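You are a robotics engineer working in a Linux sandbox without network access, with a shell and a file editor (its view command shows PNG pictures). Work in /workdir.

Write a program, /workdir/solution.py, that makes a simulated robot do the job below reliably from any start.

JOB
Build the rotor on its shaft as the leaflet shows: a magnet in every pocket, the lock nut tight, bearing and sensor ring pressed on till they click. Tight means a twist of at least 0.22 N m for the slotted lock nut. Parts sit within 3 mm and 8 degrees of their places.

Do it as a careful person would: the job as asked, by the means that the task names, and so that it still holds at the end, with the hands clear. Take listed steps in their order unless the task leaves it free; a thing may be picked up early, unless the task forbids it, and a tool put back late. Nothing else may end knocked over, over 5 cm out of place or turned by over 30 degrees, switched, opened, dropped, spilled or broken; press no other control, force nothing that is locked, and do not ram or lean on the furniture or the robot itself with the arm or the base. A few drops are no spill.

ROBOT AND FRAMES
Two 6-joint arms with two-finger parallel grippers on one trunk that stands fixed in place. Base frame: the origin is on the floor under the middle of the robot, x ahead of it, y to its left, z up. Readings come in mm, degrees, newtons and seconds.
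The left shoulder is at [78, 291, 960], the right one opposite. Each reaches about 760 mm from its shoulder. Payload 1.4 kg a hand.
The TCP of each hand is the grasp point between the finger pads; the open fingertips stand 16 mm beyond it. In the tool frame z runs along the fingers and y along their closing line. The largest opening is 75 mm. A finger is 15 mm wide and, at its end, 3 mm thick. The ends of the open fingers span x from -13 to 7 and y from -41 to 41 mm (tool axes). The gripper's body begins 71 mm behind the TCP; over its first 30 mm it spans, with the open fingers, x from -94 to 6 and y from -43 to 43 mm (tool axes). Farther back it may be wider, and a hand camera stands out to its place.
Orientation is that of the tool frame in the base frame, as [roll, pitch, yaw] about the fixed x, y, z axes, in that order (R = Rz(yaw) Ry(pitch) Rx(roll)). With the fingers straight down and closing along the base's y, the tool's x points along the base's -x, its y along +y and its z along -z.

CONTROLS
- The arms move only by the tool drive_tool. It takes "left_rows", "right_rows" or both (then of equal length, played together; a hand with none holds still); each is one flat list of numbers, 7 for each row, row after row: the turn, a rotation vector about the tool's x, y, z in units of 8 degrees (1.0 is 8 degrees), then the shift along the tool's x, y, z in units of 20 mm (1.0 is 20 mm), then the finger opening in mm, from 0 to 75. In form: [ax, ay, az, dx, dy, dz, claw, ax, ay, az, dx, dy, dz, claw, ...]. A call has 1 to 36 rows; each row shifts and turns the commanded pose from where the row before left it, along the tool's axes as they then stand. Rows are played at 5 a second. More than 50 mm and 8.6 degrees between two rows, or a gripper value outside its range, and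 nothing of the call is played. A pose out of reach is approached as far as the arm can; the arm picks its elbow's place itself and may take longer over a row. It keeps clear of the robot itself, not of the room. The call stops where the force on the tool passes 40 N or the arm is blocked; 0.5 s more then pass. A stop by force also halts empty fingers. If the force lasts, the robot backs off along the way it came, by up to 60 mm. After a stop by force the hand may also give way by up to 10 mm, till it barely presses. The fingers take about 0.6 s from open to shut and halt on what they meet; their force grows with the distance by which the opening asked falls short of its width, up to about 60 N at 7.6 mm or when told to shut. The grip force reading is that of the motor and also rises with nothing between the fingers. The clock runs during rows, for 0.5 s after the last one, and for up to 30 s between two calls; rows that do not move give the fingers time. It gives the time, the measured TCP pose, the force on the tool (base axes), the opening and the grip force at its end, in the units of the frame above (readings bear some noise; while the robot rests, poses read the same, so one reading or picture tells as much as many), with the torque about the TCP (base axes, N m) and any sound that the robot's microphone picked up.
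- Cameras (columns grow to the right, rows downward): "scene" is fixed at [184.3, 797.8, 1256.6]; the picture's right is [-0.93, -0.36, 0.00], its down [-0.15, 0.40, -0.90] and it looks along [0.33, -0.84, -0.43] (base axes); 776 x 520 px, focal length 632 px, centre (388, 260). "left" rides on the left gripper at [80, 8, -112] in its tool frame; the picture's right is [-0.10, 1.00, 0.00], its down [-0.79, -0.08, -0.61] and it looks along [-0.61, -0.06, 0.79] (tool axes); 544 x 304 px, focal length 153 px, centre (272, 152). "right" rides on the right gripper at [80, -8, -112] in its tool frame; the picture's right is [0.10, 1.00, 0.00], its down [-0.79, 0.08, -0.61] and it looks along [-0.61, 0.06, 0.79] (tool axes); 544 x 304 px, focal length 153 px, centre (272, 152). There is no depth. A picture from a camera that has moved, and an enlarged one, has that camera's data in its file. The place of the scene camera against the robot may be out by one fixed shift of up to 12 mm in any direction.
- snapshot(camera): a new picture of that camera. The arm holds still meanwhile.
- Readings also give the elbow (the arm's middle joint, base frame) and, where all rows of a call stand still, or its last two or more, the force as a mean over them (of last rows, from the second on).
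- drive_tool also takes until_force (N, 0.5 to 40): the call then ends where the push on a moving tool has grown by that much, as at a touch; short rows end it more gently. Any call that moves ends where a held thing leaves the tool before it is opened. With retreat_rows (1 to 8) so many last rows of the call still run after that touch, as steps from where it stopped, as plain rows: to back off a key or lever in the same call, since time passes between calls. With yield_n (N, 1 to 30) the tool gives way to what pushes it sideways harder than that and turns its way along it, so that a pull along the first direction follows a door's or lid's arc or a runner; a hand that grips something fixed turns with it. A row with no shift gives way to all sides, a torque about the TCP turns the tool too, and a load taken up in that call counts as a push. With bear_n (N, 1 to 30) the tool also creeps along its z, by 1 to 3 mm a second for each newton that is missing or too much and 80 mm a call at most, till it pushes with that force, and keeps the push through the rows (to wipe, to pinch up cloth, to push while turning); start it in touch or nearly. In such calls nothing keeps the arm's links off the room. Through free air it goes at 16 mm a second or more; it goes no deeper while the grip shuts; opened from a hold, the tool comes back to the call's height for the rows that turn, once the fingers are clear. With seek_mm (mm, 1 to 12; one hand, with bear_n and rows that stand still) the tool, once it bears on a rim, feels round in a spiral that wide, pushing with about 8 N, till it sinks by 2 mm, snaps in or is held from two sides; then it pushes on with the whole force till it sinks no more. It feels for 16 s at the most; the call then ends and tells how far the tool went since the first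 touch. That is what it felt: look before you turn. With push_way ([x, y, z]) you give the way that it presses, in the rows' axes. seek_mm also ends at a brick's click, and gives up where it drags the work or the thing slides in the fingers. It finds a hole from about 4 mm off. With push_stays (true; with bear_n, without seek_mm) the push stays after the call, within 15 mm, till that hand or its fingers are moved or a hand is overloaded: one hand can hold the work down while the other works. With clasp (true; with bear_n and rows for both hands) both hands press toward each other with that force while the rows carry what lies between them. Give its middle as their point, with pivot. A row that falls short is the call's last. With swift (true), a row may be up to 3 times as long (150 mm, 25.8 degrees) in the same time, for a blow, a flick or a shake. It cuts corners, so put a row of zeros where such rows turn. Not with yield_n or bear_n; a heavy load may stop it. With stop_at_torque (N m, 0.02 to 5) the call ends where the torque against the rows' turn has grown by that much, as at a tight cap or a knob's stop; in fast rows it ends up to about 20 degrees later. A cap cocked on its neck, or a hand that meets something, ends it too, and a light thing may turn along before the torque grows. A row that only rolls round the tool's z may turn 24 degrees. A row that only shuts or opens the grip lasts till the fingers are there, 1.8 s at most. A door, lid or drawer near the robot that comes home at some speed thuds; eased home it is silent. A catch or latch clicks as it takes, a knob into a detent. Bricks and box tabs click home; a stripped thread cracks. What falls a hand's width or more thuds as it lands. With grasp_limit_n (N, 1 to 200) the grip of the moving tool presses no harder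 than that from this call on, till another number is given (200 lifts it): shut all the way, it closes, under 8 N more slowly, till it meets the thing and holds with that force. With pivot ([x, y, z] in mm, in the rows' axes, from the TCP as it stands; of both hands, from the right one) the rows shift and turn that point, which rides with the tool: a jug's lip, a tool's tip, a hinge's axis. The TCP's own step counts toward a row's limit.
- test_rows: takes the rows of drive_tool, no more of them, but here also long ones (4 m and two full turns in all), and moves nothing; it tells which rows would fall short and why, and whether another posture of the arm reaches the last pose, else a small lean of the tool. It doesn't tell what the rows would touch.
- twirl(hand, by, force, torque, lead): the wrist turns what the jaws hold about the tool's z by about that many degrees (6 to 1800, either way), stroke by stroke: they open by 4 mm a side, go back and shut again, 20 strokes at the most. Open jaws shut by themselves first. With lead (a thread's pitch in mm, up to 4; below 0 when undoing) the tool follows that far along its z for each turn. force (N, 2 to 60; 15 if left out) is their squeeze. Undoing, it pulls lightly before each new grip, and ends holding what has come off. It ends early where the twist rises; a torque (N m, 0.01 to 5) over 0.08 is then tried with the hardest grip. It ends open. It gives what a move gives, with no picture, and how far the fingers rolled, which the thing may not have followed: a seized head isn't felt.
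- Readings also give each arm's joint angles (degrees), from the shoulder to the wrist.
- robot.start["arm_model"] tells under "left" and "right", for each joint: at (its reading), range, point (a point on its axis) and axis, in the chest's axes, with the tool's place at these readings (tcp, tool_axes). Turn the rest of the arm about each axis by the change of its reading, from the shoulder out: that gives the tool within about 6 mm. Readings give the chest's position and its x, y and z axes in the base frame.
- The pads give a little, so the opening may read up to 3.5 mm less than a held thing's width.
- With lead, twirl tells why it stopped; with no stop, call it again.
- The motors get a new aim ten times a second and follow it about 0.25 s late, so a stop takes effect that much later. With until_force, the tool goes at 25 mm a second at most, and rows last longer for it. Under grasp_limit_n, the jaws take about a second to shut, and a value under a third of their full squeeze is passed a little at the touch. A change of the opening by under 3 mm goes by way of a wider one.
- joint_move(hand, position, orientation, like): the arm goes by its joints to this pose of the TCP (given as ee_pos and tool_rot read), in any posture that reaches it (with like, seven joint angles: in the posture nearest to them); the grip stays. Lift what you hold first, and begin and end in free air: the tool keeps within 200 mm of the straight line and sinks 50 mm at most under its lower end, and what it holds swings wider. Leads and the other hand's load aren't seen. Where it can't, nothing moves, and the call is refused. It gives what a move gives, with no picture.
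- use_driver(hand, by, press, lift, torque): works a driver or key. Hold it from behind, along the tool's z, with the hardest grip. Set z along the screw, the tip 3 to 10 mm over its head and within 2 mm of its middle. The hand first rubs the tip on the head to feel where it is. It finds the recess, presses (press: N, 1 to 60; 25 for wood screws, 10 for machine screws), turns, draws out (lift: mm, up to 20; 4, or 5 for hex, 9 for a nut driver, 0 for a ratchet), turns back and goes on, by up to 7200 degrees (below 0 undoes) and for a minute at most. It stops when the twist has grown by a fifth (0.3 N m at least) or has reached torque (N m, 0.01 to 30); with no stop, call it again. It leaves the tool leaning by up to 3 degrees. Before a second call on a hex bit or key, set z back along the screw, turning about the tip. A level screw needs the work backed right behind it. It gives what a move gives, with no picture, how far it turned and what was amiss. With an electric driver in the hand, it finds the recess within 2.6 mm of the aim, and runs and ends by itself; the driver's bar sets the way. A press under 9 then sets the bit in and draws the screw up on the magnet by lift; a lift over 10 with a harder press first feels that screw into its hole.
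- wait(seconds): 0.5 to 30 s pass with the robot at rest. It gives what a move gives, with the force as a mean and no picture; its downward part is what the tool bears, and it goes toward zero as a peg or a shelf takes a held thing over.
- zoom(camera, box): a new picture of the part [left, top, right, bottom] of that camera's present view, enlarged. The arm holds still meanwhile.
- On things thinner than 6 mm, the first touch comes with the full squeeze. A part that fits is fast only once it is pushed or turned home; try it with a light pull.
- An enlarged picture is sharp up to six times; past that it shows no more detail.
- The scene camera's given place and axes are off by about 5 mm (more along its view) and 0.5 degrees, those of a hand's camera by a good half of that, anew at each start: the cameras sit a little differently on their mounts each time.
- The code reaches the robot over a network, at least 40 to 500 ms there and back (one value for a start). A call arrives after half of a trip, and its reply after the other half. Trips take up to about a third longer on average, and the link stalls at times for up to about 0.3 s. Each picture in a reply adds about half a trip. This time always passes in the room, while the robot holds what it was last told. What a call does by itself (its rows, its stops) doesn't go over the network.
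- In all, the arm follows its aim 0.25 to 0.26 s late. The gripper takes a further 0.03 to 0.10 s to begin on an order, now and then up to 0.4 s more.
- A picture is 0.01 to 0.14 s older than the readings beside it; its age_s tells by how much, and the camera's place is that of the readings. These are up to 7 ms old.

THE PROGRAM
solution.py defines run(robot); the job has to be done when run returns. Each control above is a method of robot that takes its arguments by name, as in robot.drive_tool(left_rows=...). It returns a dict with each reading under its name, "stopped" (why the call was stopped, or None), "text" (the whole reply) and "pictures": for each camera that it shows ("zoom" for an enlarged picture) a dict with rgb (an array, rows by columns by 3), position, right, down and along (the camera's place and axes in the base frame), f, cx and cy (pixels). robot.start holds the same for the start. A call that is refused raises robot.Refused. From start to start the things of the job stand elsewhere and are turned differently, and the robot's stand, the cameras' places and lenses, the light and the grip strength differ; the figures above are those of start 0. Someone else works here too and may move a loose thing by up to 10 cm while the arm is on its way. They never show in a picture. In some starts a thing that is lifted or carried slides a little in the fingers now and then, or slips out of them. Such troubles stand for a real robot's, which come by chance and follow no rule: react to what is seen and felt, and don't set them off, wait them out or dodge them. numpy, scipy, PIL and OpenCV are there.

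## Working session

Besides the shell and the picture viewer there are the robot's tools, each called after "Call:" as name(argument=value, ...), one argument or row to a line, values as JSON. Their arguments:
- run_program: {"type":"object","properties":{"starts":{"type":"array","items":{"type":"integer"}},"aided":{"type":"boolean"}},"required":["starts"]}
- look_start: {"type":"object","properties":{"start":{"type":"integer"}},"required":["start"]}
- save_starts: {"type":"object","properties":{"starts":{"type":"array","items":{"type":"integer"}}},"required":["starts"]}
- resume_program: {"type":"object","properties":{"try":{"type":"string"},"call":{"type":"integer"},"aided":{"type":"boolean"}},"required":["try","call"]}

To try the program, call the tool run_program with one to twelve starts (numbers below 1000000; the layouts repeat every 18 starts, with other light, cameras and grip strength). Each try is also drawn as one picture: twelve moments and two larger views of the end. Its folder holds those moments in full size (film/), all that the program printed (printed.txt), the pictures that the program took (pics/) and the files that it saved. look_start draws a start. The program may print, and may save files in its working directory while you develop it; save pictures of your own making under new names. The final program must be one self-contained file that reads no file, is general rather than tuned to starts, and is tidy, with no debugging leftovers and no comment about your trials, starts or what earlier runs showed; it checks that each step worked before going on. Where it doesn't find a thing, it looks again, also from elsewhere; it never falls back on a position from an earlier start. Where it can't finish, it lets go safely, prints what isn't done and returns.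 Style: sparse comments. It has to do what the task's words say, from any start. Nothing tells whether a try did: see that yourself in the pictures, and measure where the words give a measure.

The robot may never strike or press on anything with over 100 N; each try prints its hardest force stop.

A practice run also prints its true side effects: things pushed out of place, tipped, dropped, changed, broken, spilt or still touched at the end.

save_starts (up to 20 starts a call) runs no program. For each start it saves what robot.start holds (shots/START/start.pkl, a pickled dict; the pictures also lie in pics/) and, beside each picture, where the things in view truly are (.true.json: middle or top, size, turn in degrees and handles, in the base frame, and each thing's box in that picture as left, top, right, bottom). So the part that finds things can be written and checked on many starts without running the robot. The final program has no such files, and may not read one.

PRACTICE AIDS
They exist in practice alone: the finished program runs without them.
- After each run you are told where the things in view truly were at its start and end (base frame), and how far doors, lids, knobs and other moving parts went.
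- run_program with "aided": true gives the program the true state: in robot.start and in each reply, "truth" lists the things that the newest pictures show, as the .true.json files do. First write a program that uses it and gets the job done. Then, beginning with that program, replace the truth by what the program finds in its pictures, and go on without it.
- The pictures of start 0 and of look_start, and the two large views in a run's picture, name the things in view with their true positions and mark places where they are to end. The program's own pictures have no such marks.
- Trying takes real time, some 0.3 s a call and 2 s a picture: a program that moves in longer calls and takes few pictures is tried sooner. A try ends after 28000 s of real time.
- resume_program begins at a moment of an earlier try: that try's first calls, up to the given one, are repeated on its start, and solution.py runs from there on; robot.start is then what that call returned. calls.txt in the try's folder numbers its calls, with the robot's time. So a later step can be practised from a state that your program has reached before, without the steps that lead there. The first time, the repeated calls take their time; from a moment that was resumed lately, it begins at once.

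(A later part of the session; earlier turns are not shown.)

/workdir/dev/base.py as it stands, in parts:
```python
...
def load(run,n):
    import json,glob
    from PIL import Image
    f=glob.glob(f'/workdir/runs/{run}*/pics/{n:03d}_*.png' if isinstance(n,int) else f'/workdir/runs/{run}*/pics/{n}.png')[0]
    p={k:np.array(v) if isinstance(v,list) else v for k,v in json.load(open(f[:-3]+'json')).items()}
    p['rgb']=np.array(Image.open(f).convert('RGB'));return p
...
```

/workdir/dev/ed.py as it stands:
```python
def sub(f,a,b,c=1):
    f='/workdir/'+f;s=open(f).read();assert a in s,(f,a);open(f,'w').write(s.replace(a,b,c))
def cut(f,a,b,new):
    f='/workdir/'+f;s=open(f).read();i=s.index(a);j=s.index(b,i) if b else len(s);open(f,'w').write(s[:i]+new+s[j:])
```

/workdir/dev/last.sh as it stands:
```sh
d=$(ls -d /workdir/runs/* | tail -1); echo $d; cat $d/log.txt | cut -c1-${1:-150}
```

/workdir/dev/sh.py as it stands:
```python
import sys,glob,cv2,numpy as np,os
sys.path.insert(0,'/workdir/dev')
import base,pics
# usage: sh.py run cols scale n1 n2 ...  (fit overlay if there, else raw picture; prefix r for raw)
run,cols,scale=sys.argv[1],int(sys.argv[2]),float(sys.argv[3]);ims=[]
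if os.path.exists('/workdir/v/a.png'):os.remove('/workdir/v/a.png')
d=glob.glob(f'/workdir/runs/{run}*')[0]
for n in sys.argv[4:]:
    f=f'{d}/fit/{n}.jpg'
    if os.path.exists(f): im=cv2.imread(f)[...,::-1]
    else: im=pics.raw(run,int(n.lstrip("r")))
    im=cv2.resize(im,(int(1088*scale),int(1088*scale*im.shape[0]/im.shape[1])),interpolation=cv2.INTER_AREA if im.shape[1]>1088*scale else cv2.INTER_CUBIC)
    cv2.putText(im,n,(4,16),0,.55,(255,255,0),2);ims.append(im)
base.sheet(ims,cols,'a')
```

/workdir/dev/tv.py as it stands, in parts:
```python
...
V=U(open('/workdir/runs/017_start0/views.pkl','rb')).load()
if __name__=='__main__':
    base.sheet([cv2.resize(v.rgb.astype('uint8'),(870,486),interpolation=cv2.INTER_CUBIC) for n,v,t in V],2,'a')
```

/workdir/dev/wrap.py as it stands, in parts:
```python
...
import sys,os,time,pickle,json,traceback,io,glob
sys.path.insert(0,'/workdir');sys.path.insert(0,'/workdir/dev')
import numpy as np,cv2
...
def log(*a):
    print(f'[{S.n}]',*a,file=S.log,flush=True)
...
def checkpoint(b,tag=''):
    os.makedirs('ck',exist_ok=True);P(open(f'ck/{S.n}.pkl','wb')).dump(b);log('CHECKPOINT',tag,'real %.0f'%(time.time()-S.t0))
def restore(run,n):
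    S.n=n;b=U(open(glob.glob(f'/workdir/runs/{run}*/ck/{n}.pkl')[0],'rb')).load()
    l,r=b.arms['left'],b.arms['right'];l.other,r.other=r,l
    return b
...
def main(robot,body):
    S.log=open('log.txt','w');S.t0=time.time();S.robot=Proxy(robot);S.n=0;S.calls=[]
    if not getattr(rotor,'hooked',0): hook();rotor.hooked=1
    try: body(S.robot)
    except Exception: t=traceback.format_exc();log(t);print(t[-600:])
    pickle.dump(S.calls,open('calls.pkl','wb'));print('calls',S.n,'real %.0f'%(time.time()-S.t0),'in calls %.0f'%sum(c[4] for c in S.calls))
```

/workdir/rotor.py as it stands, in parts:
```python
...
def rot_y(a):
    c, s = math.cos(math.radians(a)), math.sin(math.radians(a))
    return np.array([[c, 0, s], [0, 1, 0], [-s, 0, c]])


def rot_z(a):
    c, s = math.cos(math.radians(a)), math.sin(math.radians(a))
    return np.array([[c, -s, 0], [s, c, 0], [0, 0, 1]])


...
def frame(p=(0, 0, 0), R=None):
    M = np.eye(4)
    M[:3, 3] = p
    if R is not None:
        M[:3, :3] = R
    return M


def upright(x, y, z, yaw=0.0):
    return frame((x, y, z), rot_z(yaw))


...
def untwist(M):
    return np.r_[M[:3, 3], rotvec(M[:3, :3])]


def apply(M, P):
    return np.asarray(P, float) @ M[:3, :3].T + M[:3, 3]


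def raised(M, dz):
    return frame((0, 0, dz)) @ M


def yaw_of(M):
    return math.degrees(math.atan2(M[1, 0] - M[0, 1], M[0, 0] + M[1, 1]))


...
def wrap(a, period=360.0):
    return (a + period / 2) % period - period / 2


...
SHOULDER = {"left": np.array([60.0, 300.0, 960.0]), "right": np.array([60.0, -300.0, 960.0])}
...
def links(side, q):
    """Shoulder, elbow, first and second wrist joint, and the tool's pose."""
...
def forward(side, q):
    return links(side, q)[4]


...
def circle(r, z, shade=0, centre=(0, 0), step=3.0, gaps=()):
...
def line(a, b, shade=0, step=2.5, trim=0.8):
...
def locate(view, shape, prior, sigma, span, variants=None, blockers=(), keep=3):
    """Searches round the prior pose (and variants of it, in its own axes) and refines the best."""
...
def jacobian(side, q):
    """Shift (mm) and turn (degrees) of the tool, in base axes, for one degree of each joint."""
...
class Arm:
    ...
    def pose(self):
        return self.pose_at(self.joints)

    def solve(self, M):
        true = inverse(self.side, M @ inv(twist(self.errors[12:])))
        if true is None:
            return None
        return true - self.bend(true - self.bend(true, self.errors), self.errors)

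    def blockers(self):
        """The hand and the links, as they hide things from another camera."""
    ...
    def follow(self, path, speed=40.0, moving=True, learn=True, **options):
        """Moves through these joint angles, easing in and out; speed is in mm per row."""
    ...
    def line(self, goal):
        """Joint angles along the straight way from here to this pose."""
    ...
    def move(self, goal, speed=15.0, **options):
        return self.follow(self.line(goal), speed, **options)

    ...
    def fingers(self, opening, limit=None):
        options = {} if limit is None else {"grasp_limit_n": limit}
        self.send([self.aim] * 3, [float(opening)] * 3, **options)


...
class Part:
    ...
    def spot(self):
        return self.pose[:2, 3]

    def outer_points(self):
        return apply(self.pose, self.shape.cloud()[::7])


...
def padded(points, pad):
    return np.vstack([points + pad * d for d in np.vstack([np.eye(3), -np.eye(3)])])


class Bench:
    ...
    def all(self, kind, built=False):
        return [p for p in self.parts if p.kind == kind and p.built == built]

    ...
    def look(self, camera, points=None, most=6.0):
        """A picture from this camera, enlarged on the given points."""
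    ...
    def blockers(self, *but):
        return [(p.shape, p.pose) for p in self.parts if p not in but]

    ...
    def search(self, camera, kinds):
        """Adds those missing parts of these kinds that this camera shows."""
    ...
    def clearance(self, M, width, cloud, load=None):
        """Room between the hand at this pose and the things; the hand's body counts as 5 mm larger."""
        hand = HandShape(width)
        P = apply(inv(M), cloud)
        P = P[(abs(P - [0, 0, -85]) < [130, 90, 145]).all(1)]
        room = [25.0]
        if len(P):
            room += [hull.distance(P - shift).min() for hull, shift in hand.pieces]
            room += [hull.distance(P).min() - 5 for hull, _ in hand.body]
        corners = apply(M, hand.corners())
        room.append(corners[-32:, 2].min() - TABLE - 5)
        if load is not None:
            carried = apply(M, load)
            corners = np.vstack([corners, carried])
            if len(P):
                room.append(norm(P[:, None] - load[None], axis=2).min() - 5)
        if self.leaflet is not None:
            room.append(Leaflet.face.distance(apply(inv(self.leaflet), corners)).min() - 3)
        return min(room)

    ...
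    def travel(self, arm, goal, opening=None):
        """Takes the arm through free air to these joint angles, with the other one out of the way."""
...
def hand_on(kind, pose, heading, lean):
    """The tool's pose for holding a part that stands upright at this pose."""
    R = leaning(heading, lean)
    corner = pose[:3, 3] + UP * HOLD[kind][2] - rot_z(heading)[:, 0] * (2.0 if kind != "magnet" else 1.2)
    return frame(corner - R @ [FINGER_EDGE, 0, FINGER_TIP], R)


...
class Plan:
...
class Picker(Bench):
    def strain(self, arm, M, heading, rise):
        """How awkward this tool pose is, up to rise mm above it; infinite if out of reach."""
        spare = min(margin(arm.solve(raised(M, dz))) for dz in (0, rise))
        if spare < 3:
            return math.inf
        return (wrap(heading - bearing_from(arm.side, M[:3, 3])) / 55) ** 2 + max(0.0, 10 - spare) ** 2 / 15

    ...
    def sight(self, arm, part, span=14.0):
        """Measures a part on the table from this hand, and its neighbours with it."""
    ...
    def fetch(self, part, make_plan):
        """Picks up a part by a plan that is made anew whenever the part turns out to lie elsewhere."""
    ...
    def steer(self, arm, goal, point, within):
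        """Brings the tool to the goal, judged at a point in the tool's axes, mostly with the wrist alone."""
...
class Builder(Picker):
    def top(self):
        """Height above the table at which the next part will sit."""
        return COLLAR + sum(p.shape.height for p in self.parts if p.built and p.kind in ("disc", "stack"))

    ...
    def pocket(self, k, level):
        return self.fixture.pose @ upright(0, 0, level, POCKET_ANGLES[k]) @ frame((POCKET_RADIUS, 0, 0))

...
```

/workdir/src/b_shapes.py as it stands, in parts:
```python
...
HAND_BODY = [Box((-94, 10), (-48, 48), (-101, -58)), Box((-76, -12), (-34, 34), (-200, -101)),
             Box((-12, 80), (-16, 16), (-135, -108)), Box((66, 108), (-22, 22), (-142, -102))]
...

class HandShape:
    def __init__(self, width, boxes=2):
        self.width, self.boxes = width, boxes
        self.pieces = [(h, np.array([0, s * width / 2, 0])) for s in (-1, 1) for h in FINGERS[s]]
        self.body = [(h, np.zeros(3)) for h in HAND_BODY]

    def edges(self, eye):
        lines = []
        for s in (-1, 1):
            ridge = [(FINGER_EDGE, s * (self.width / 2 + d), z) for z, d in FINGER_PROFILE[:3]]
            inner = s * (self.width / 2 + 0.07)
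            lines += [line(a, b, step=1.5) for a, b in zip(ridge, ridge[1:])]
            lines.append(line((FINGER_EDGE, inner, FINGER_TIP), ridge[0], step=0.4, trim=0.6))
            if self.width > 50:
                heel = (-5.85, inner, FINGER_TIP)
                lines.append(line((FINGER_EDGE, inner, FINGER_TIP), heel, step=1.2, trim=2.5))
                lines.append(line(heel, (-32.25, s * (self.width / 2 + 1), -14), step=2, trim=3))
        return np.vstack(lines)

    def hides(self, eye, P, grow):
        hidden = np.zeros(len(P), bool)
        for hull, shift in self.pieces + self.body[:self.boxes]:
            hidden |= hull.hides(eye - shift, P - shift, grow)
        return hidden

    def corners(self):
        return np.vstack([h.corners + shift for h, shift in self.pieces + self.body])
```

Call:
resume_program(
  try="014_start0",
  call=157,
)

```text
start 0: the program ran to its end; ended at 256 s after 260 calls; force stops 0; side effects: none; picture: runs/020_start0/film.png
truly, at the start (base frame, mm): balance disc middle [587.0, 90.0, 744.0], turned -92.0 degrees; lamination stack middle [512.0, 292.0, 753.0], turned 83.0 degrees; magnet blank middle [313.0, 284.0, 756.0], turned -18.0 degrees; magnet blank middle [299.0, 238.0, 756.0], turned -18.0 degrees; magnet blank middle [284.0, 192.0, 756.0], turned -18.0 degrees; magnet blank middle [359.0, 269.0, 756.0], turned -18.0 degrees; magnet blank middle [344.0, 224.0, 756.0], turned -18.0 degrees; magnet blank middle [330.0, 178.0, 756.0], turned -18.0 degrees; lamination stack middle [427.0, -228.0, 753.0], turned -92.0 degrees; magnet blank middle [412.0, -28.0, 756.0], turned 7.0 degrees; magnet blank middle [418.0, -75.0, 756.0], turned 7.0 degrees; magnet blank middle [424.0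, -123.0, 756.0], turned 7.0 degrees; magnet blank middle [460.0, -22.0, 756.0], turned 7.0 degrees; magnet blank middle [465.0, -69.0, 756.0], turned 7.0 degrees; magnet blank middle [471.0, -117.0, 756.0], turned 7.0 degrees; balance disc middle [301.0, -160.0, 744.0], turned 87.0 degrees
truly, at the end (base frame, mm): balance disc middle [480.0, 100.0, 795.0], turned -86.0 degrees; lamination stack middle [512.0, 292.0, 753.0], turned 83.0 degrees; magnet blank middle [313.0, 284.0, 756.0], turned -18.0 degrees; magnet blank middle [299.0, 238.0, 756.0], turned -18.0 degrees; magnet blank middle [284.0, 192.0, 756.0], turned -18.0 degrees; magnet blank middle [359.0, 269.0, 756.0], turned -18.0 degrees; magnet blank middle [344.0, 224.0, 756.0], turned -18.0 degrees; magnet blank middle [330.0, 178.0, 756.0], turned -18.0 degrees; lamination stack middle [480.0, 100.0, 812.0], turned -90.0 degrees; magnet blank middle [412.0, -28.0, 756.0], turned 7.0 degrees; magnet blank middle [460.0, -22.0, 756.0], turned 7.0 degrees; magnet blank middle [465.0, -69.0, 756.0], turned 7.0 degrees; magnet blank middle [471.0, -117.0, 756.0], turned 7.0 degrees; slotted lock nut middle [733.0, -74.0, 745.0], turned 62.0 degrees; rotor bearing middle [584.0, 163.0, 745.0], turned -121.0 degrees; rotor shaft middle [480.0, 100.0, 824.0], turned -90.0 degrees
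calls 157 real 56 in calls 0
```

```bash
cd /workdir && sh dev/last.sh 400; python3 - <<'EOF'
import sys,re,collections;sys.path.insert(0,'dev')
from wrap import *
from rotor import *
O=pickle.load(open('runs/020_start0/probe.pkl','rb'))
print(collections.Counter(re.sub(r'[-\d.]+','#',t)[:150] for s,q,t in O).most_common(12))
EOF
```

```text
/workdir/runs/020_start0
[157] every row is in reach
[157] every row is in reach
[157] every row is in reach
[157] every row is in reach
[157] every row is in reach
[157] every row is in reach
[('every row is in reach', 184), ("left hand would fall short: row # (row #: the arm would meet the robot's body; short by # mm and # degrees; no clear posture reaches the last pose fro", 25), ("right hand would fall short: row # (row #: the arm would meet the robot's body; short by # mm and # degrees; no clear posture reaches the last pose fr", 23), ('left hand would fall short: row # (row #: the arm would meet the other arm; short by # mm and # degrees; no clear posture reaches the last pose from h', 11), ("left hand would fall short: row # (row #: the arm would meet the robot's body; short by # mm and # degrees; another posture of the arm reaches the las", 7), ('left hand would fall short: row # (row #: the arm would meet the other arm; short by # mm and # degrees; another posture of the arm reaches the last p', 7), ("right hand would fall short: row # (row #: the arm would meet the robot's body; short by # mm and # degrees; another posture of the arm reaches the la", 3)]
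```

```bash
cd /workdir && cat > dev/body.py <<'EOF'
import sys,re,collections;sys.path.insert(0,'/workdir/dev')
from wrap import *
from rotor import *
O=pickle.load(open('/workdir/runs/020_start0/probe.pkl','rb'))
rows=[]
for s,q,t in O:
    if 'other arm' in t: continue
    M=forward(s,q);L=links(s,q);sg=np.array([1,1 if s=='left' else -1,1])
    m=re.search(r'short by ([\d.]+) mm',t)
    rows.append(np.r_[float(m[1]) if m else 0,apply(M,(87,0,-122))*sg,L[3]*sg,L[2]*sg,M[:3,3]*sg])
A=np.array(rows)
if __name__=='__main__':
    im=np.full((800,1500,3),255,'uint8')
    for r in A:
        c=(0,0,255) if r[0] else (0,160,0)
        for k,o in ((1,0),(4,500)):
            cv2.circle(im,(int(o+r[k]*1.2),int(700-(r[k+1]+200)*.9)),3,c,-1)
        cv2.circle(im,(int(1000+r[1]*1.2),int(700-(r[3]-740)*2)),3,c,-1)
    for x in range(0,400,50):
        for o in(0,500,1000): cv2.line(im,(int(o+x*1.2),0),(int(o+x*1.2),800),(220,220,220));cv2.putText(im,str(x),(int(o+x*1.2),790),0,.4,(0,0,0))
    for y in range(-200,600,100): cv2.putText(im,str(y),(0,int(700-(y+200)*.9)),0,.4,(0,0,0))
    for z in range(750,1100,50): cv2.putText(im,str(z),(1000,int(700-(z-740)*2)),0,.4,(0,0,0))
    cv2.imwrite('/workdir/v/a.png',im)
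EOF
python3 dev/body.py
```

```text
(no output)
```

View /workdir/v/a.png

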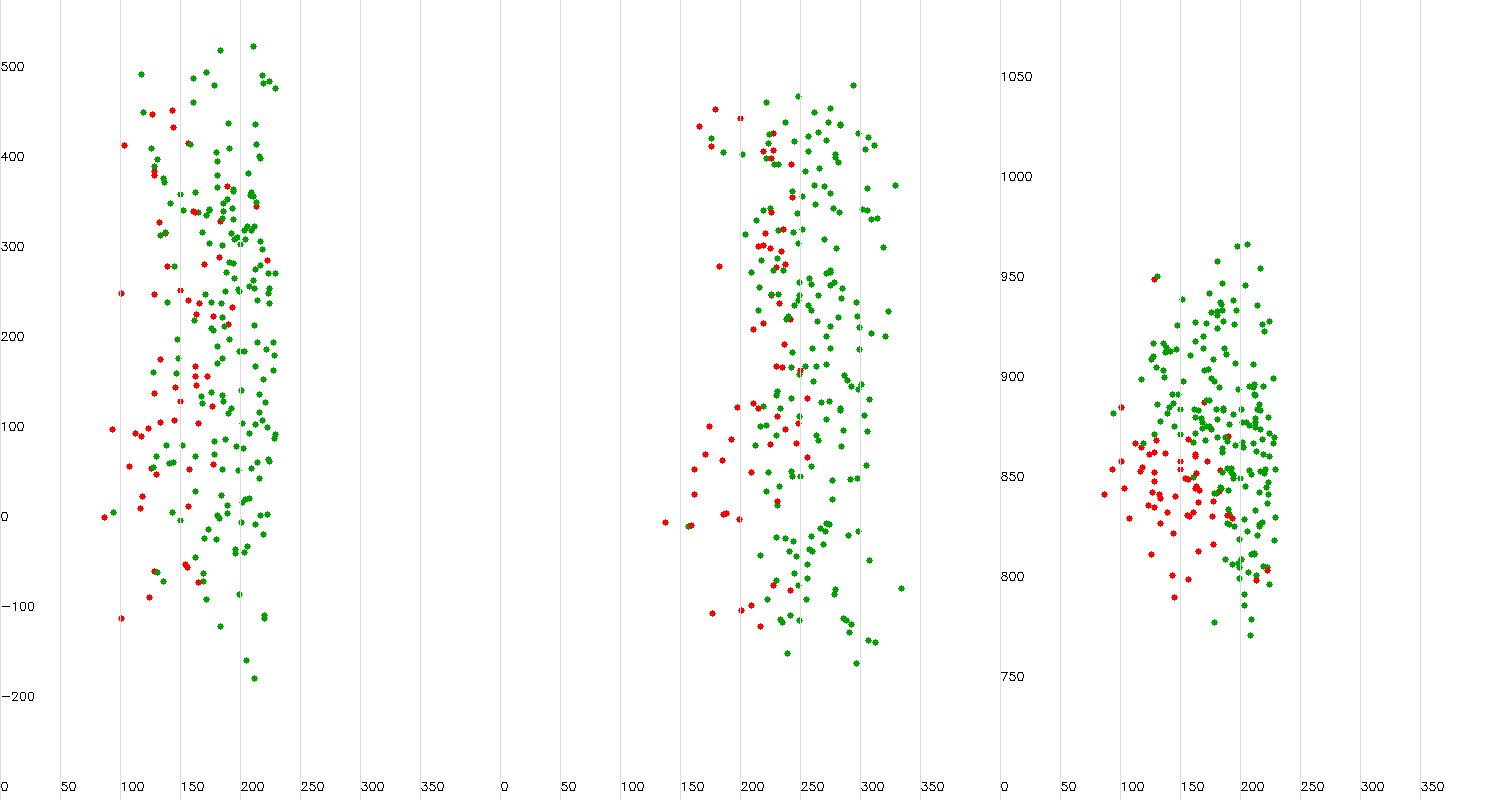

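```bash
cd /workdir && cat > dev/body2.py <<'EOF'
from body import *
H=HandShape(27).corners()
D=[(s,q,float(m[1]) if (m:=re.search(r'short by ([\d.]+) mm',t)) else 0,t) for s,q,t in O if 'other arm' not in t]
def dist(s,q,x0,z0):
    P=apply(forward(s,q),H);d=np.c_[P[:,0]-x0,P[:,2]-z0]
    return (norm(d.clip(0),axis=1)+d.max(1).clip(max=0)).min()
res=[]
for x0 in range(110,190,10):
    for z0 in range(790,880,10):
        d=np.array([dist(s,q,x0,z0) for s,q,_,_ in D]);y=np.array([r[2]>0 for r in D])
        res.append(min((int(((d<t)!=y).sum()),x0,z0,t) for t in range(-20,40,2)))
res.sort();print(res[:8])
_,x0,z0,t=res[0]
for s,q,sh,tx in D:
    d=dist(s,q,x0,z0)
    if (d<t)!=(sh>0): print(s,q.round(),sh,round(d),forward(s,q)[:3,3].round(),apply(forward(s,q),(87,0,-122)).round())
EOF
cd dev && python3 body2.py
```

```text
[(17, 140, 820, 22), (18, 130, 810, 32), (18, 150, 830, 10), (18, 160, 840, 2), (18, 160, 850, -8), (18, 170, 850, -8), (18, 170, 860, -18), (18, 180, 860, -18)]
left [ -9. -36. 167.  20.  15.  25.] 123.0 38 [232. 299. 830.] [102. 251. 886.]
left [-19. -15. 161.  -3.  10.  13.] 4.0 25 [300. 237. 828.] [157. 244. 870.]
left [-17. -24. 161.   2. -10. -11.] 115.0 43 [295. 206. 859.] [170. 284. 889.]
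right [-28.  -2. 157.  -6. -11. -17.] 39.0 24 [ 278. -434.  799.] [ 184. -331.  855.]
left [ 34.  18. 142.   9. -11. -44.] 0 7 [277. 441. 758.] [162. 463. 851.]
right [ 56.  21. 143. -33.  -9.  -7.] 0 12 [293.  17. 798.] [188. -89. 810.]
left [-37.  -9. 156. -11.  -8.  -9.] 172.0 40 [287. 106. 846.] [190. 217. 872.]
left [ 47. -15. 156.  24. -42. -68.] 0 19 [251. 387. 841.] [120. 453. 868.]
left [ -6.   7. 164.  -7. -38. -64.] 76.0 46 [248. 207. 765.] [214. 349. 800.]
right [-17.   9. 165. -39.   3.   3.] 0 21 [ 338. -380.  785.] [ 194. -347.  808.]
left [ 14.   2. 164.  -4.  45.  64.] 30.0 41 [232. 437. 789.] [223. 288. 805.]
right [ 50.  24. 146. -22. -40. -46.] 0 8 [ 327. -106.  765.] [179. -87. 779.]
left [-35.  11. 153. -14.  -8. -14.] 216.0 26 [280. 129. 770.] [194. 236. 831.]
left [ -5. -19. 149.  36.   6.  22.] 58.0 95 [240. 285. 856.] [129. 250. 950.]
right [67. 47. 90. 22. -3. -7.] 0 15 [244. 128. 760.] [181.  21. 843.]
right [ 62.  34. 112.  14.  -1.  -3.] 0 21 [250.  50. 770.] [185. -56. 854.]
right [-12.  -2. 164. -25.  19.  20.] 0 17 [ 332. -318.  804.] [ 189. -356.  828.]
```

```bash
cd /workdir && python3 - <<'EOF'
import sys;sys.path.insert(0,'dev')
from ed import *
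sub('src/b_shapes.py','class HandShape:','''STAND_FRONT, STAND_TOP = 162.0, 842.0


def room_to_stand(M):
    """Room between the hand's camera and the robot's own stand and arm bases."""
    P = apply(M, HAND_BODY[3].corners)
    d = P[:, [0, 2]] - [STAND_FRONT, STAND_TOP]
    to_base = min(norm(P.mean(0)[:2] - s[:2]) for s in SHOULDER.values()) - 140
    return min((norm(d.clip(0), axis=1) + d.max(1).clip(max=0)).min(), to_base)


class HandShape:''')
sub('src/g_pick.py','if spare < 3:','if spare < 3 or room_to_stand(M) < 3:')
sub('src/f_job.py','room = [25.0]','room = [25.0, room_to_stand(M)]')
EOF
sh dev/build.sh; cat > solution.py <<'EOF'
import sys;sys.path.insert(0,'/workdir/dev')
from wrap import *
from rotor import *
import rotor as R
def body(robot):
    b=restore('014',157);arm=b.arms['right']
    ms=[m for m in b.all('magnet') if m.spot[1]<100];tip=[6.5,0,16]
    for m,(lean,dx,dz,sq) in zip(ms,[(40,0,0,60),(40,0,0,60),(40,-2,0,60),(25,0,0,60),(25,-2,0,60),(40,0,0,20)]):
        h=yaw_of(m.pose);G=lambda:frame(rot_z(h)@[dx,0,dz])@hand_on('magnet',m.pose,h,lean)
        b.travel(arm,arm.solve(raised(G(),25)),27);b.sight(arm,m)
        arm.move(raised(G(),1.5),8);b.steer(arm,G(),tip,1.0)
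        arm.fingers(0,sq);b.sight(arm,m,5);g=inv(arm.pose)@m.pose
        log('corner in magnet frame',apply(inv(g),tip),arm.width)
        b.look('scene',padded(m.outer_points(),20))
        for k in range(3):
            arm.move(raised(arm.pose,4),4);log(arm.width,arm.pose[2,3]-G()[2,3])
        b.look('scene',padded(m.outer_points(),20))
        arm.move(raised(G(),3),4);arm.fingers(27);arm.move(raised(G(),30))
def run(robot): main(robot,body)
EOF
```

```text
(no output)
```

Call:
resume_program(
  try="014_start0",
  call=157,
)

```text
start 0: the program ran to its end; ended at 348 s after 89 calls; force stops 0; side effects: none; picture: runs/021_start0/film.png
truly, at the start (base frame, mm): balance disc middle [587.0, 90.0, 744.0], turned -92.0 degrees; lamination stack middle [512.0, 292.0, 753.0], turned 83.0 degrees; magnet blank middle [313.0, 284.0, 756.0], turned -18.0 degrees; magnet blank middle [299.0, 238.0, 756.0], turned -18.0 degrees; magnet blank middle [284.0, 192.0, 756.0], turned -18.0 degrees; magnet blank middle [359.0, 269.0, 756.0], turned -18.0 degrees; magnet blank middle [344.0, 224.0, 756.0], turned -18.0 degrees; magnet blank middle [330.0, 178.0, 756.0], turned -18.0 degrees; lamination stack middle [427.0, -228.0, 753.0], turned -92.0 degrees; magnet blank middle [412.0, -28.0, 756.0], turned 7.0 degrees; magnet blank middle [418.0, -75.0, 756.0], turned 7.0 degrees; magnet blank middle [424.0, -123.0, 756.0], turned 7.0 degrees; magnet blank middle [460.0, -22.0, 756.0], turned 7.0 degrees; magnet blank middle [465.0, -69.0, 756.0], turned 7.0 degrees; magnet blank middle [471.0, -117.0, 756.0], turned 7.0 degrees; balance disc middle [301.0, -160.0, 744.0], turned 87.0 degrees
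truly, at the end (base frame, mm): balance disc middle [480.0, 100.0, 795.0], turned -86.0 degrees; lamination stack middle [512.0, 292.0, 753.0], turned 83.0 degrees; magnet blank middle [313.0, 284.0, 756.0], turned -18.0 degrees; magnet blank middle [299.0, 238.0, 756.0], turned -18.0 degrees; magnet blank middle [284.0, 192.0, 756.0], turned -18.0 degrees; magnet blank middle [359.0, 269.0, 756.0], turned -18.0 degrees; magnet blank middle [344.0, 224.0, 756.0], turned -18.0 degrees; magnet blank middle [330.0, 178.0, 756.0], turned -18.0 degrees; lamination stack middle [480.0, 100.0, 812.0], turned -90.0 degrees; magnet blank middle [411.0, -28.0, 756.0], turned 7.0 degrees; magnet blank middle [417.0, -76.0, 756.0], turned 7.0 degrees; magnet blank middle [424.0, -124.0, 756.0], turned 7.0 degrees; magnet blank middle [460.0, -22.0, 756.0], turned 7.0 degrees; magnet blank middle [466.0, -71.0, 756.0], turned 7.0 degrees; magnet blank middle [472.0, -118.0, 756.0], turned 7.0 degrees; slotted lock nut middle [733.0, -74.0, 745.0], turned 62.0 degrees
calls 246 real 121 in calls 119
```

```bash
cd /workdir && sh dev/last.sh 140 | grep -v " mv "
```

```text
/workdir/runs/021_start0
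[159]   fit SLOTTED_TRAY 0.92 145 [ 0.4  -1.12 -1.26 -0.31  0.14 -0.45]
[163]   fit SLOTTED_TRAY 0.92 104 [ 0.73  0.16  0.09  0.18 -0.11 -0.23]
[163] corner in magnet frame [-1.53 -0.65 13.84] 15.6
[165] 15.6 4.901194745503858
[166] 15.6 8.528788647093734
[167] 15.6 13.537097280296393
[173]   fit SLOTTED_TRAY 0.87 179 [-0.36  0.32  1.2  -0.02 -0.05  0.38]
[178]   fit SLOTTED_TRAY 0.78 140 [-0.18 -0.11  0.95  0.16 -0.11  0.02]
[178] corner in magnet frame [-0.75 -0.71 14.28] 15.8
[180] 15.8 1.9351732532624055
[181] 15.8 4.499463023460862
[182] 15.8 7.977389669856393
[188]   fit SLOTTED_TRAY 0.91 146 [-0.06 -0.11 -0.32 -0.11  0.17  0.26]
[192]   fit SLOTTED_TRAY 0.82 147 [-0.6   0.37 -0.04 -0.01  0.06 -0.3 ]
[192] corner in magnet frame [-2.85 -0.66 13.69] 15.9
[194] 15.9 3.6148953828983394
[195] 15.9 5.889067908033098
[196] 15.9 9.921285194490451
[202]   fit SLOTTED_TRAY 0.97 150 [ 0.46 -1.34 -2.01 -0.39  0.13  0.4 ]
[208]   fit SLOTTED_TRAY 0.96 119 [ 0.44  0.49  1.21 -0.04 -0.14 -0.01]
[208] corner in magnet frame [-0.99 -0.18 13.23] 15.8
[210] 15.8 1.922628073425244
[211] 15.8 4.990133399516594
[212] 15.8 7.254926616261969
[218]   fit SLOTTED_TRAY 0.94 196 [-0.43 -0.83 -0.2   0.23  0.13  0.17]
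[224]   fit SLOTTED_TRAY 0.95 132 [ 0.55  0.82  1.16 -0.   -0.2   0.06]
[224] corner in magnet frame [-4.59 -0.56 13.76] 15.7
[226] 15.7 1.9269239609066062
[227] 15.7 6.304552001535285
[228] 15.7 11.443248795343948
[234]   fit SLOTTED_TRAY 0.94 191 [-1.31 -0.72 -0.72  0.08  0.16 -0.35]
[238]   fit SLOTTED_TRAY 0.86 183 [-0.15  0.74  0.21  0.04  0.01 -0.06]
[238] corner in magnet frame [-0.49  0.08 15.33] 16.0
[240] 16.0 7.252461045750579
[241] 16.0 10.018515898980468
[242] 16.0 14.632773647199997
```

```bash
cd /workdir && cat > solution.py <<'EOF'
import sys;sys.path.insert(0,'/workdir/dev')
from wrap import *
from rotor import *
import rotor as R
def body(robot):
    b=restore('014',157);arm=b.arms['right']
    m=min(b.all('magnet'),key=lambda m:norm(m.spot-[412,-28]));p=(5,b.top());plan=Plan(0,arm,35,8,goal_heading=61)
    b.fetch(m,lambda part:plan);arm=plan.arm;log(plan.lean,arm.width,untwist(arm.grip))
    stack=b.all('stack',True)[-1];rel=inv(stack.pose)@b.pocket(*p)
    if abs(wrap(yaw_of(b.pocket(*p))-plan.goal_heading))>90: rel=rel@upright(0,0,0,180)
    def entry(x,y,h,d): return frame((2.3+x,y,h),rot_y(d))@frame((-2.3,0,0))
    b.travel(arm,arm.solve(stack.pose@rel@entry(-2.3,0,9,8)@inv(arm.grip)))
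    m.pose=arm.pose@arm.grip
    pts=padded(np.vstack([m.outer_points(),stack.outer_points()]),3)
    for cam,pad in(('scene',10),(arm.side,0)):
        v=b.look(cam,padded(pts,pad))
        S_=R.locate(v,stack.shape,stack.pose,[5,5,5,.5,.5,2],10,None,b.blockers(stack)).pose
        f=R.locate(v,m.shape,m.pose,[2,2,2,.3,.3,.3],3,None,b.blockers(m,stack))
        log(cam,'at',untwist(inv(S_@rel)@m.pose),untwist(inv(S_@rel)@f.pose))
    b.rel=rel;checkpoint(b)
def run(robot): main(robot,body)
EOF
```

```text
(no output)
```

Call:
resume_program(
  try="014_start0",
  call=157,
)

```text
start 0: the program ran to its end; ended at 245 s after 10 calls; force stops 0; side effects: ro magnet is still touched; picture: runs/022_start0/film.png
truly, at the start (base frame, mm): balance disc middle [587.0, 90.0, 744.0], turned -92.0 degrees; lamination stack middle [512.0, 292.0, 753.0], turned 83.0 degrees; magnet blank middle [313.0, 284.0, 756.0], turned -18.0 degrees; magnet blank middle [299.0, 238.0, 756.0], turned -18.0 degrees; magnet blank middle [284.0, 192.0, 756.0], turned -18.0 degrees; magnet blank middle [359.0, 269.0, 756.0], turned -18.0 degrees; magnet blank middle [344.0, 224.0, 756.0], turned -18.0 degrees; magnet blank middle [330.0, 178.0, 756.0], turned -18.0 degrees; lamination stack middle [427.0, -228.0, 753.0], turned -92.0 degrees; magnet blank middle [412.0, -28.0, 756.0], turned 7.0 degrees; magnet blank middle [418.0, -75.0, 756.0], turned 7.0 degrees; magnet blank middle [424.0, -123.0, 756.0], turned 7.0 degrees; magnet blank middle [460.0, -22.0, 756.0], turned 7.0 degrees; magnet blank middle [465.0, -69.0, 756.0], turned 7.0 degrees; magnet blank middle [471.0, -117.0, 756.0], turned 7.0 degrees; balance disc middle [301.0, -160.0, 744.0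], turned 87.0 degrees
truly, at the end (base frame, mm): balance disc middle [480.0, 100.0, 795.0], turned -86.0 degrees; lamination stack middle [512.0, 292.0, 753.0], turned 83.0 degrees; magnet blank middle [313.0, 284.0, 756.0], turned -18.0 degrees; magnet blank middle [299.0, 238.0, 756.0], turned -18.0 degrees; magnet blank middle [284.0, 192.0, 756.0], turned -18.0 degrees; magnet blank middle [359.0, 269.0, 756.0], turned -18.0 degrees; magnet blank middle [344.0, 224.0, 756.0], turned -18.0 degrees; magnet blank middle [330.0, 178.0, 756.0], turned -18.0 degrees; lamination stack middle [480.0, 100.0, 812.0], turned -90.0 degrees; magnet blank middle [470.0, 80.0, 845.0], turned 60.0 degrees; magnet blank middle [459.0, -22.0, 756.0], turned 7.0 degrees; magnet blank middle [465.0, -70.0, 756.0], turned 7.0 degrees; magnet blank middle [471.0, -117.0, 756.0], turned 7.0 degrees; slotted lock nut middle [733.0, -74.0, 745.0], turned 62.0 degrees; rotor bearing middle [584.0, 163.0, 745.0], turned -121.0 degrees; rotor shaft middle [480.0, 100.0, 824.0], turned -90.0 degrees
calls 167 real 16 in calls 16
```

```bash
cd /workdir && sh dev/last.sh 170; python3 dev/sh.py 022 2 0.7 $(ls runs/022*/fit/*.jpg | sed 's/.*\///;s/.jpg//'|tail -2)
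```

```text
/workdir/runs/022_start0
[158]   mv r dq [ -1.4 -21.7  44.3 -14.7 -16.1 -25.3] err [ 0.2  -0.57  0.57  0.12 -0.15 -0.13] mm [-2.72 -1.    1.14]
[159]   fit SLOTTED_TRAY 0.94 189 [-0.34 -1.52  0.06 -0.2   0.19 -0.27]
[160]   mv r dq [-0.4  5.2  2.  -7.3  0.2  0.3] err [-0.17 -0.21 -0.    0.31  0.1   0.05] mm [ 0.21 -1.23  1.02]
[161]   mv r dq [ 0.2  2.1  0.6 -2.8 -0.1 -0.1] err [ 0.01  0.02 -0.03  0.26  0.1  -0.17] mm [-0.89 -0.17 -0.46]
[163]   fit SLOTTED_TRAY 0.85 133 [-0.01  1.44  0.38  0.02 -0.13  0.16]
[164]   mv r dq [-0.1 -4.8 -1.8  6.4 -0.   0.2] err [-0.17  0.07  0.06 -0.03  0.04 -0.06] mm [ 0.41 -1.21 -0.78]
[164] 35 15.6 [  13.24    0.     29.57   -0.   -145.1    -0.  ]
[165]   mv r dq [ -0.8  25.  -60.5  39.4  27.3  46.7] err [-0.02 -0.28  0.78 -0.69  0.04  0.  ] mm [ 0.01 -0.08 -0.92]
[166]   fit stack 0.88 196 [ 0.78  0.32  0.29  0.06  0.48 -1.3 ]
[166]   fit magnet 0.81 66 [-2.55 -2.42 -1.48  0.77  0.38 -1.55]
[166] scene at [-1.46  0.19  8.3  -0.31  8.25  1.28] [-4.14 -2.29  7.21  0.35  8.63 -0.32]
[167]   fit stack 0.88 165 [-2.15 -0.01  0.08 -0.22  0.01 -0.74]
[167]   fit magnet 0.67 103 [-2.1   0.19  0.02  0.81 -0.54 -0.13]
[167] right at [-4.13 -1.36  8.28 -0.28  7.71  0.72] [-6.2  -1.2   8.58  0.53  7.17  0.54]
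[167] CHECKPOINT  real 16
```

View /workdir/v/a.png

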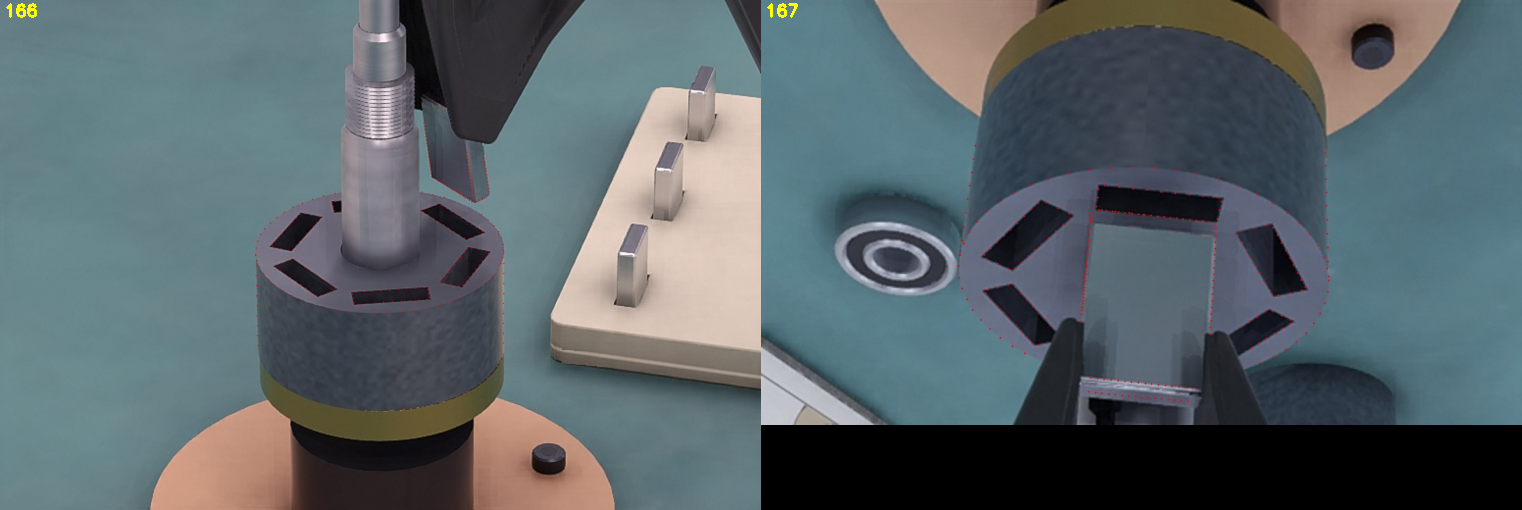

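```bash
cd /workdir && cat > solution.py <<'EOF'
import sys;sys.path.insert(0,'/workdir/dev')
from wrap import *
from rotor import *
import rotor as R
def body(robot):
    b=restore('022',167);arm=b.arms['right'];m=arm.held;rel=b.rel;stack=b.all('stack',True)[-1]
    def entry(x,y,h,d): return frame((2.3+x,y,h),rot_y(d))@frame((-2.3,0,0))
    def see():
        m.pose=arm.pose@arm.grip
        v=b.look(arm.side,padded(np.vstack([m.outer_points(),stack.outer_points()]),3))
        G=R.locate(v,stack.shape,stack.pose,[5,5,5,.5,.5,2],6,None,b.blockers(stack)).pose@rel
        log('at',untwist(inv(G)@m.pose@frame((2.3,0,0)))-[2.3,0,0,0,0,0]);return G
    edge=apply(arm.grip,(2.3,0,0))
    def jac():
        J=jacobian(arm.side,arm.joints);J[:3]+=np.radians(np.cross(J[3:].T,arm.pose[:3,:3]@edge)).T;return J
    G=see()
    for x,y,d in [(-2.3,0,8),(-2.3,.6,8),(-2.3,-.6,8),(-4,0,8),(-.7,0,8),(-2.3,1.2,8),(-2.3,-1.2,8),(0,0,0),(-1.5,0,0)]:
        log('TRIAL',x,y,d)
        J=jac();drift=J[:3,1]/-J[2,1];h=2.
        goal=lambda:frame(-drift*h)@G@entry(x,y,0,d)@inv(arm.grip)
        arm.move(raised(goal(),2),8);b.steer(arm,goal(),edge,.8);G=see();b.steer(arm,goal(),edge,.3);G=see()
        h_=(inv(G)@m.pose@[2.3,0,0,1])[2]
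        log('touch at',apply(inv(G),apply(m.pose,(2.3,0,0))+drift*h_)-[2.3,0,0])
        J=jac();mv=np.array([0,1,0,1,1,1],bool)
        a=np.zeros(6);a[1]=-(h_+3)/J[2,1]
        want=G[:3,:3]@[-x+1.5,0,-7]-drift*[3,3,0]
        W=np.array([1,1,1,.02,.02,.5]);c=a.copy();c[mv]+=np.linalg.lstsq(J[:,mv]*W[:,None],np.r_[want,0,0,0]*W,rcond=None)[0]
        arm.follow([arm.joints+a,arm.joints+c],2.,mv,learn=False);G=see()
        b.look('scene',padded(np.vstack([m.outer_points(),stack.outer_points()]),3))
        arm.move(G@entry(0,0,5,d)@inv(arm.grip),6)
def run(robot): main(robot,body)
EOF
```

```text
(no output)
```

Call:
resume_program(
  try="022_start0",
  call=167,
)

```text
start 0: the program ran to its end; ended at 407 s after 129 calls; force stops 0; side effects: ro magnet is still touched; picture: runs/023_start0/film.png
truly, at the start (base frame, mm): balance disc middle [587.0, 90.0, 744.0], turned -92.0 degrees; lamination stack middle [512.0, 292.0, 753.0], turned 83.0 degrees; magnet blank middle [313.0, 284.0, 756.0], turned -18.0 degrees; magnet blank middle [299.0, 238.0, 756.0], turned -18.0 degrees; magnet blank middle [284.0, 192.0, 756.0], turned -18.0 degrees; magnet blank middle [359.0, 269.0, 756.0], turned -18.0 degrees; magnet blank middle [344.0, 224.0, 756.0], turned -18.0 degrees; magnet blank middle [330.0, 178.0, 756.0], turned -18.0 degrees; lamination stack middle [427.0, -228.0, 753.0], turned -92.0 degrees; magnet blank middle [412.0, -28.0, 756.0], turned 7.0 degrees; magnet blank middle [418.0, -75.0, 756.0], turned 7.0 degrees; magnet blank middle [424.0, -123.0, 756.0], turned 7.0 degrees; magnet blank middle [460.0, -22.0, 756.0], turned 7.0 degrees; magnet blank middle [465.0, -69.0, 756.0], turned 7.0 degrees; magnet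 blank middle [471.0, -117.0, 756.0], turned 7.0 degrees; balance disc middle [301.0, -160.0, 744.0], turned 87.0 degrees
truly, at the end (base frame, mm): balance disc middle [480.0, 100.0, 795.0], turned -87.0 degrees; lamination stack middle [512.0, 292.0, 753.0], turned 83.0 degrees; magnet blank middle [313.0, 284.0, 756.0], turned -18.0 degrees; magnet blank middle [299.0, 238.0, 756.0], turned -18.0 degrees; magnet blank middle [284.0, 192.0, 756.0], turned -18.0 degrees; magnet blank middle [359.0, 269.0, 756.0], turned -18.0 degrees; magnet blank middle [344.0, 224.0, 756.0], turned -18.0 degrees; magnet blank middle [330.0, 178.0, 756.0], turned -18.0 degrees; lamination stack middle [480.0, 100.0, 812.0], turned -92.0 degrees; magnet blank middle [471.0, 85.0, 842.0], turned 58.0 degrees; magnet blank middle [418.0, -76.0, 756.0], turned 7.0 degrees; magnet blank middle [459.0, -22.0, 756.0], turned 7.0 degrees; magnet blank middle [465.0, -70.0, 756.0], turned 7.0 degrees; magnet blank middle [471.0, -117.0, 756.0], turned 7.0 degrees; slotted lock nut middle [733.0, -74.0, 745.0], turned 62.0 degrees; rotor bearing middle [584.0, 163.0, 745.0], turned -121.0 degrees
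calls 296 real 217 in calls 214
```

```bash
cd /workdir && sh dev/last.sh 140 | grep -v " mv \|fit "
```

```text
/workdir/runs/023_start0
[168] at [-4.46 -2.    8.83 -0.3   7.96  0.6 ]
[168] TRIAL -2.3 0 8
[173] at [-2.29  0.3  -0.66 -0.3   8.11  0.29]
[178] at [-0.87 -0.5   1.1  -0.64  7.73  0.04]
[178] touch at [-1.11 -0.42  0.  ]
[180] at [-1.72 -0.03 -6.69 -0.39  8.02  0.37]
[182] TRIAL -2.3 0.6 8
[188] at [-1.15  1.58  3.67 -0.05  8.16  0.48]
[193] at [ 0.21  0.51  4.76 -0.44  8.07  0.51]
[193] touch at [-0.96  0.86  0.  ]
[195] at [ 0.12  1.11 -0.02 -0.27  8.13  0.36]
[197] TRIAL -2.3 -0.6 8
[200] at [-1.61  0.28  0.35  0.48  8.23  0.45]
[205] at [-3.26 -1.19  2.41  0.34  8.39 -0.42]
[205] touch at [-3.79 -1.03 -0.  ]
[207] at [-1.72 -0.41 -6.5   0.78  8.37  0.18]
[209] TRIAL -4 0 8
[215] at [-3.3  -0.44  0.93  0.13  8.12  0.38]
[220] at [-2.79  0.7   1.7   0.56  7.89  0.48]
[220] touch at [-3.19  0.81 -0.  ]
[222] at [-1.64  0.16 -6.99  0.9   7.91  0.12]
[224] TRIAL -0.7 0 8
[227] at [-0.15  1.06 -0.17 -0.23  8.49  0.31]
[232] at [-1.97  1.64  0.85 -0.25  8.64  0.05]
[232] touch at [-2.17  1.69  0.  ]
[234] at [ 0.37  1.22  0.07 -0.32  8.11  0.02]
[236] TRIAL -2.3 1.2 8
[242] at [-2.56  1.46  0.12  0.07  8.53 -0.03]
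[247] at [ 1.5  -0.47  4.19 -0.8   7.5   0.  ]
[247] touch at [ 0.57 -0.21 -0.  ]
[249] at [ 0.26 -0.35 -0.02 -0.61  7.82 -0.23]
[251] TRIAL -2.3 -1.2 8
[257] at [ 2.64 -1.31  4.53 -0.49  7.36 -0.01]
[262] at [-1.5  -1.55  0.21 -0.16  7.89  0.37]
[262] touch at [-1.55 -1.53 -0.  ]
[264] at [ 0.09 -0.31 -0.01  0.41  7.31 -0.15]
[266] TRIAL 0 0 0
[272] at [-10.5    2.21  -6.44   0.73   1.59  -0.37]
[277] at [-10.6    1.91  -2.28   0.69   2.18  -0.06]
[277] touch at [-10.1    1.75   0.01]
[279] at [-10.51   3.04  -5.66   0.94   2.45   0.01]
[281] TRIAL -1.5 0 0
[287] at [-10.3    2.11  -3.63   0.23   1.66   0.21]
[292] at [ 3.27 -2.45  4.58  0.09  0.37 -0.55]
[292] touch at [ 2.17 -2.12 -0.  ]
[294] at [ 5.6  -2.45  0.11 -0.16 -0.62 -0.76]
```

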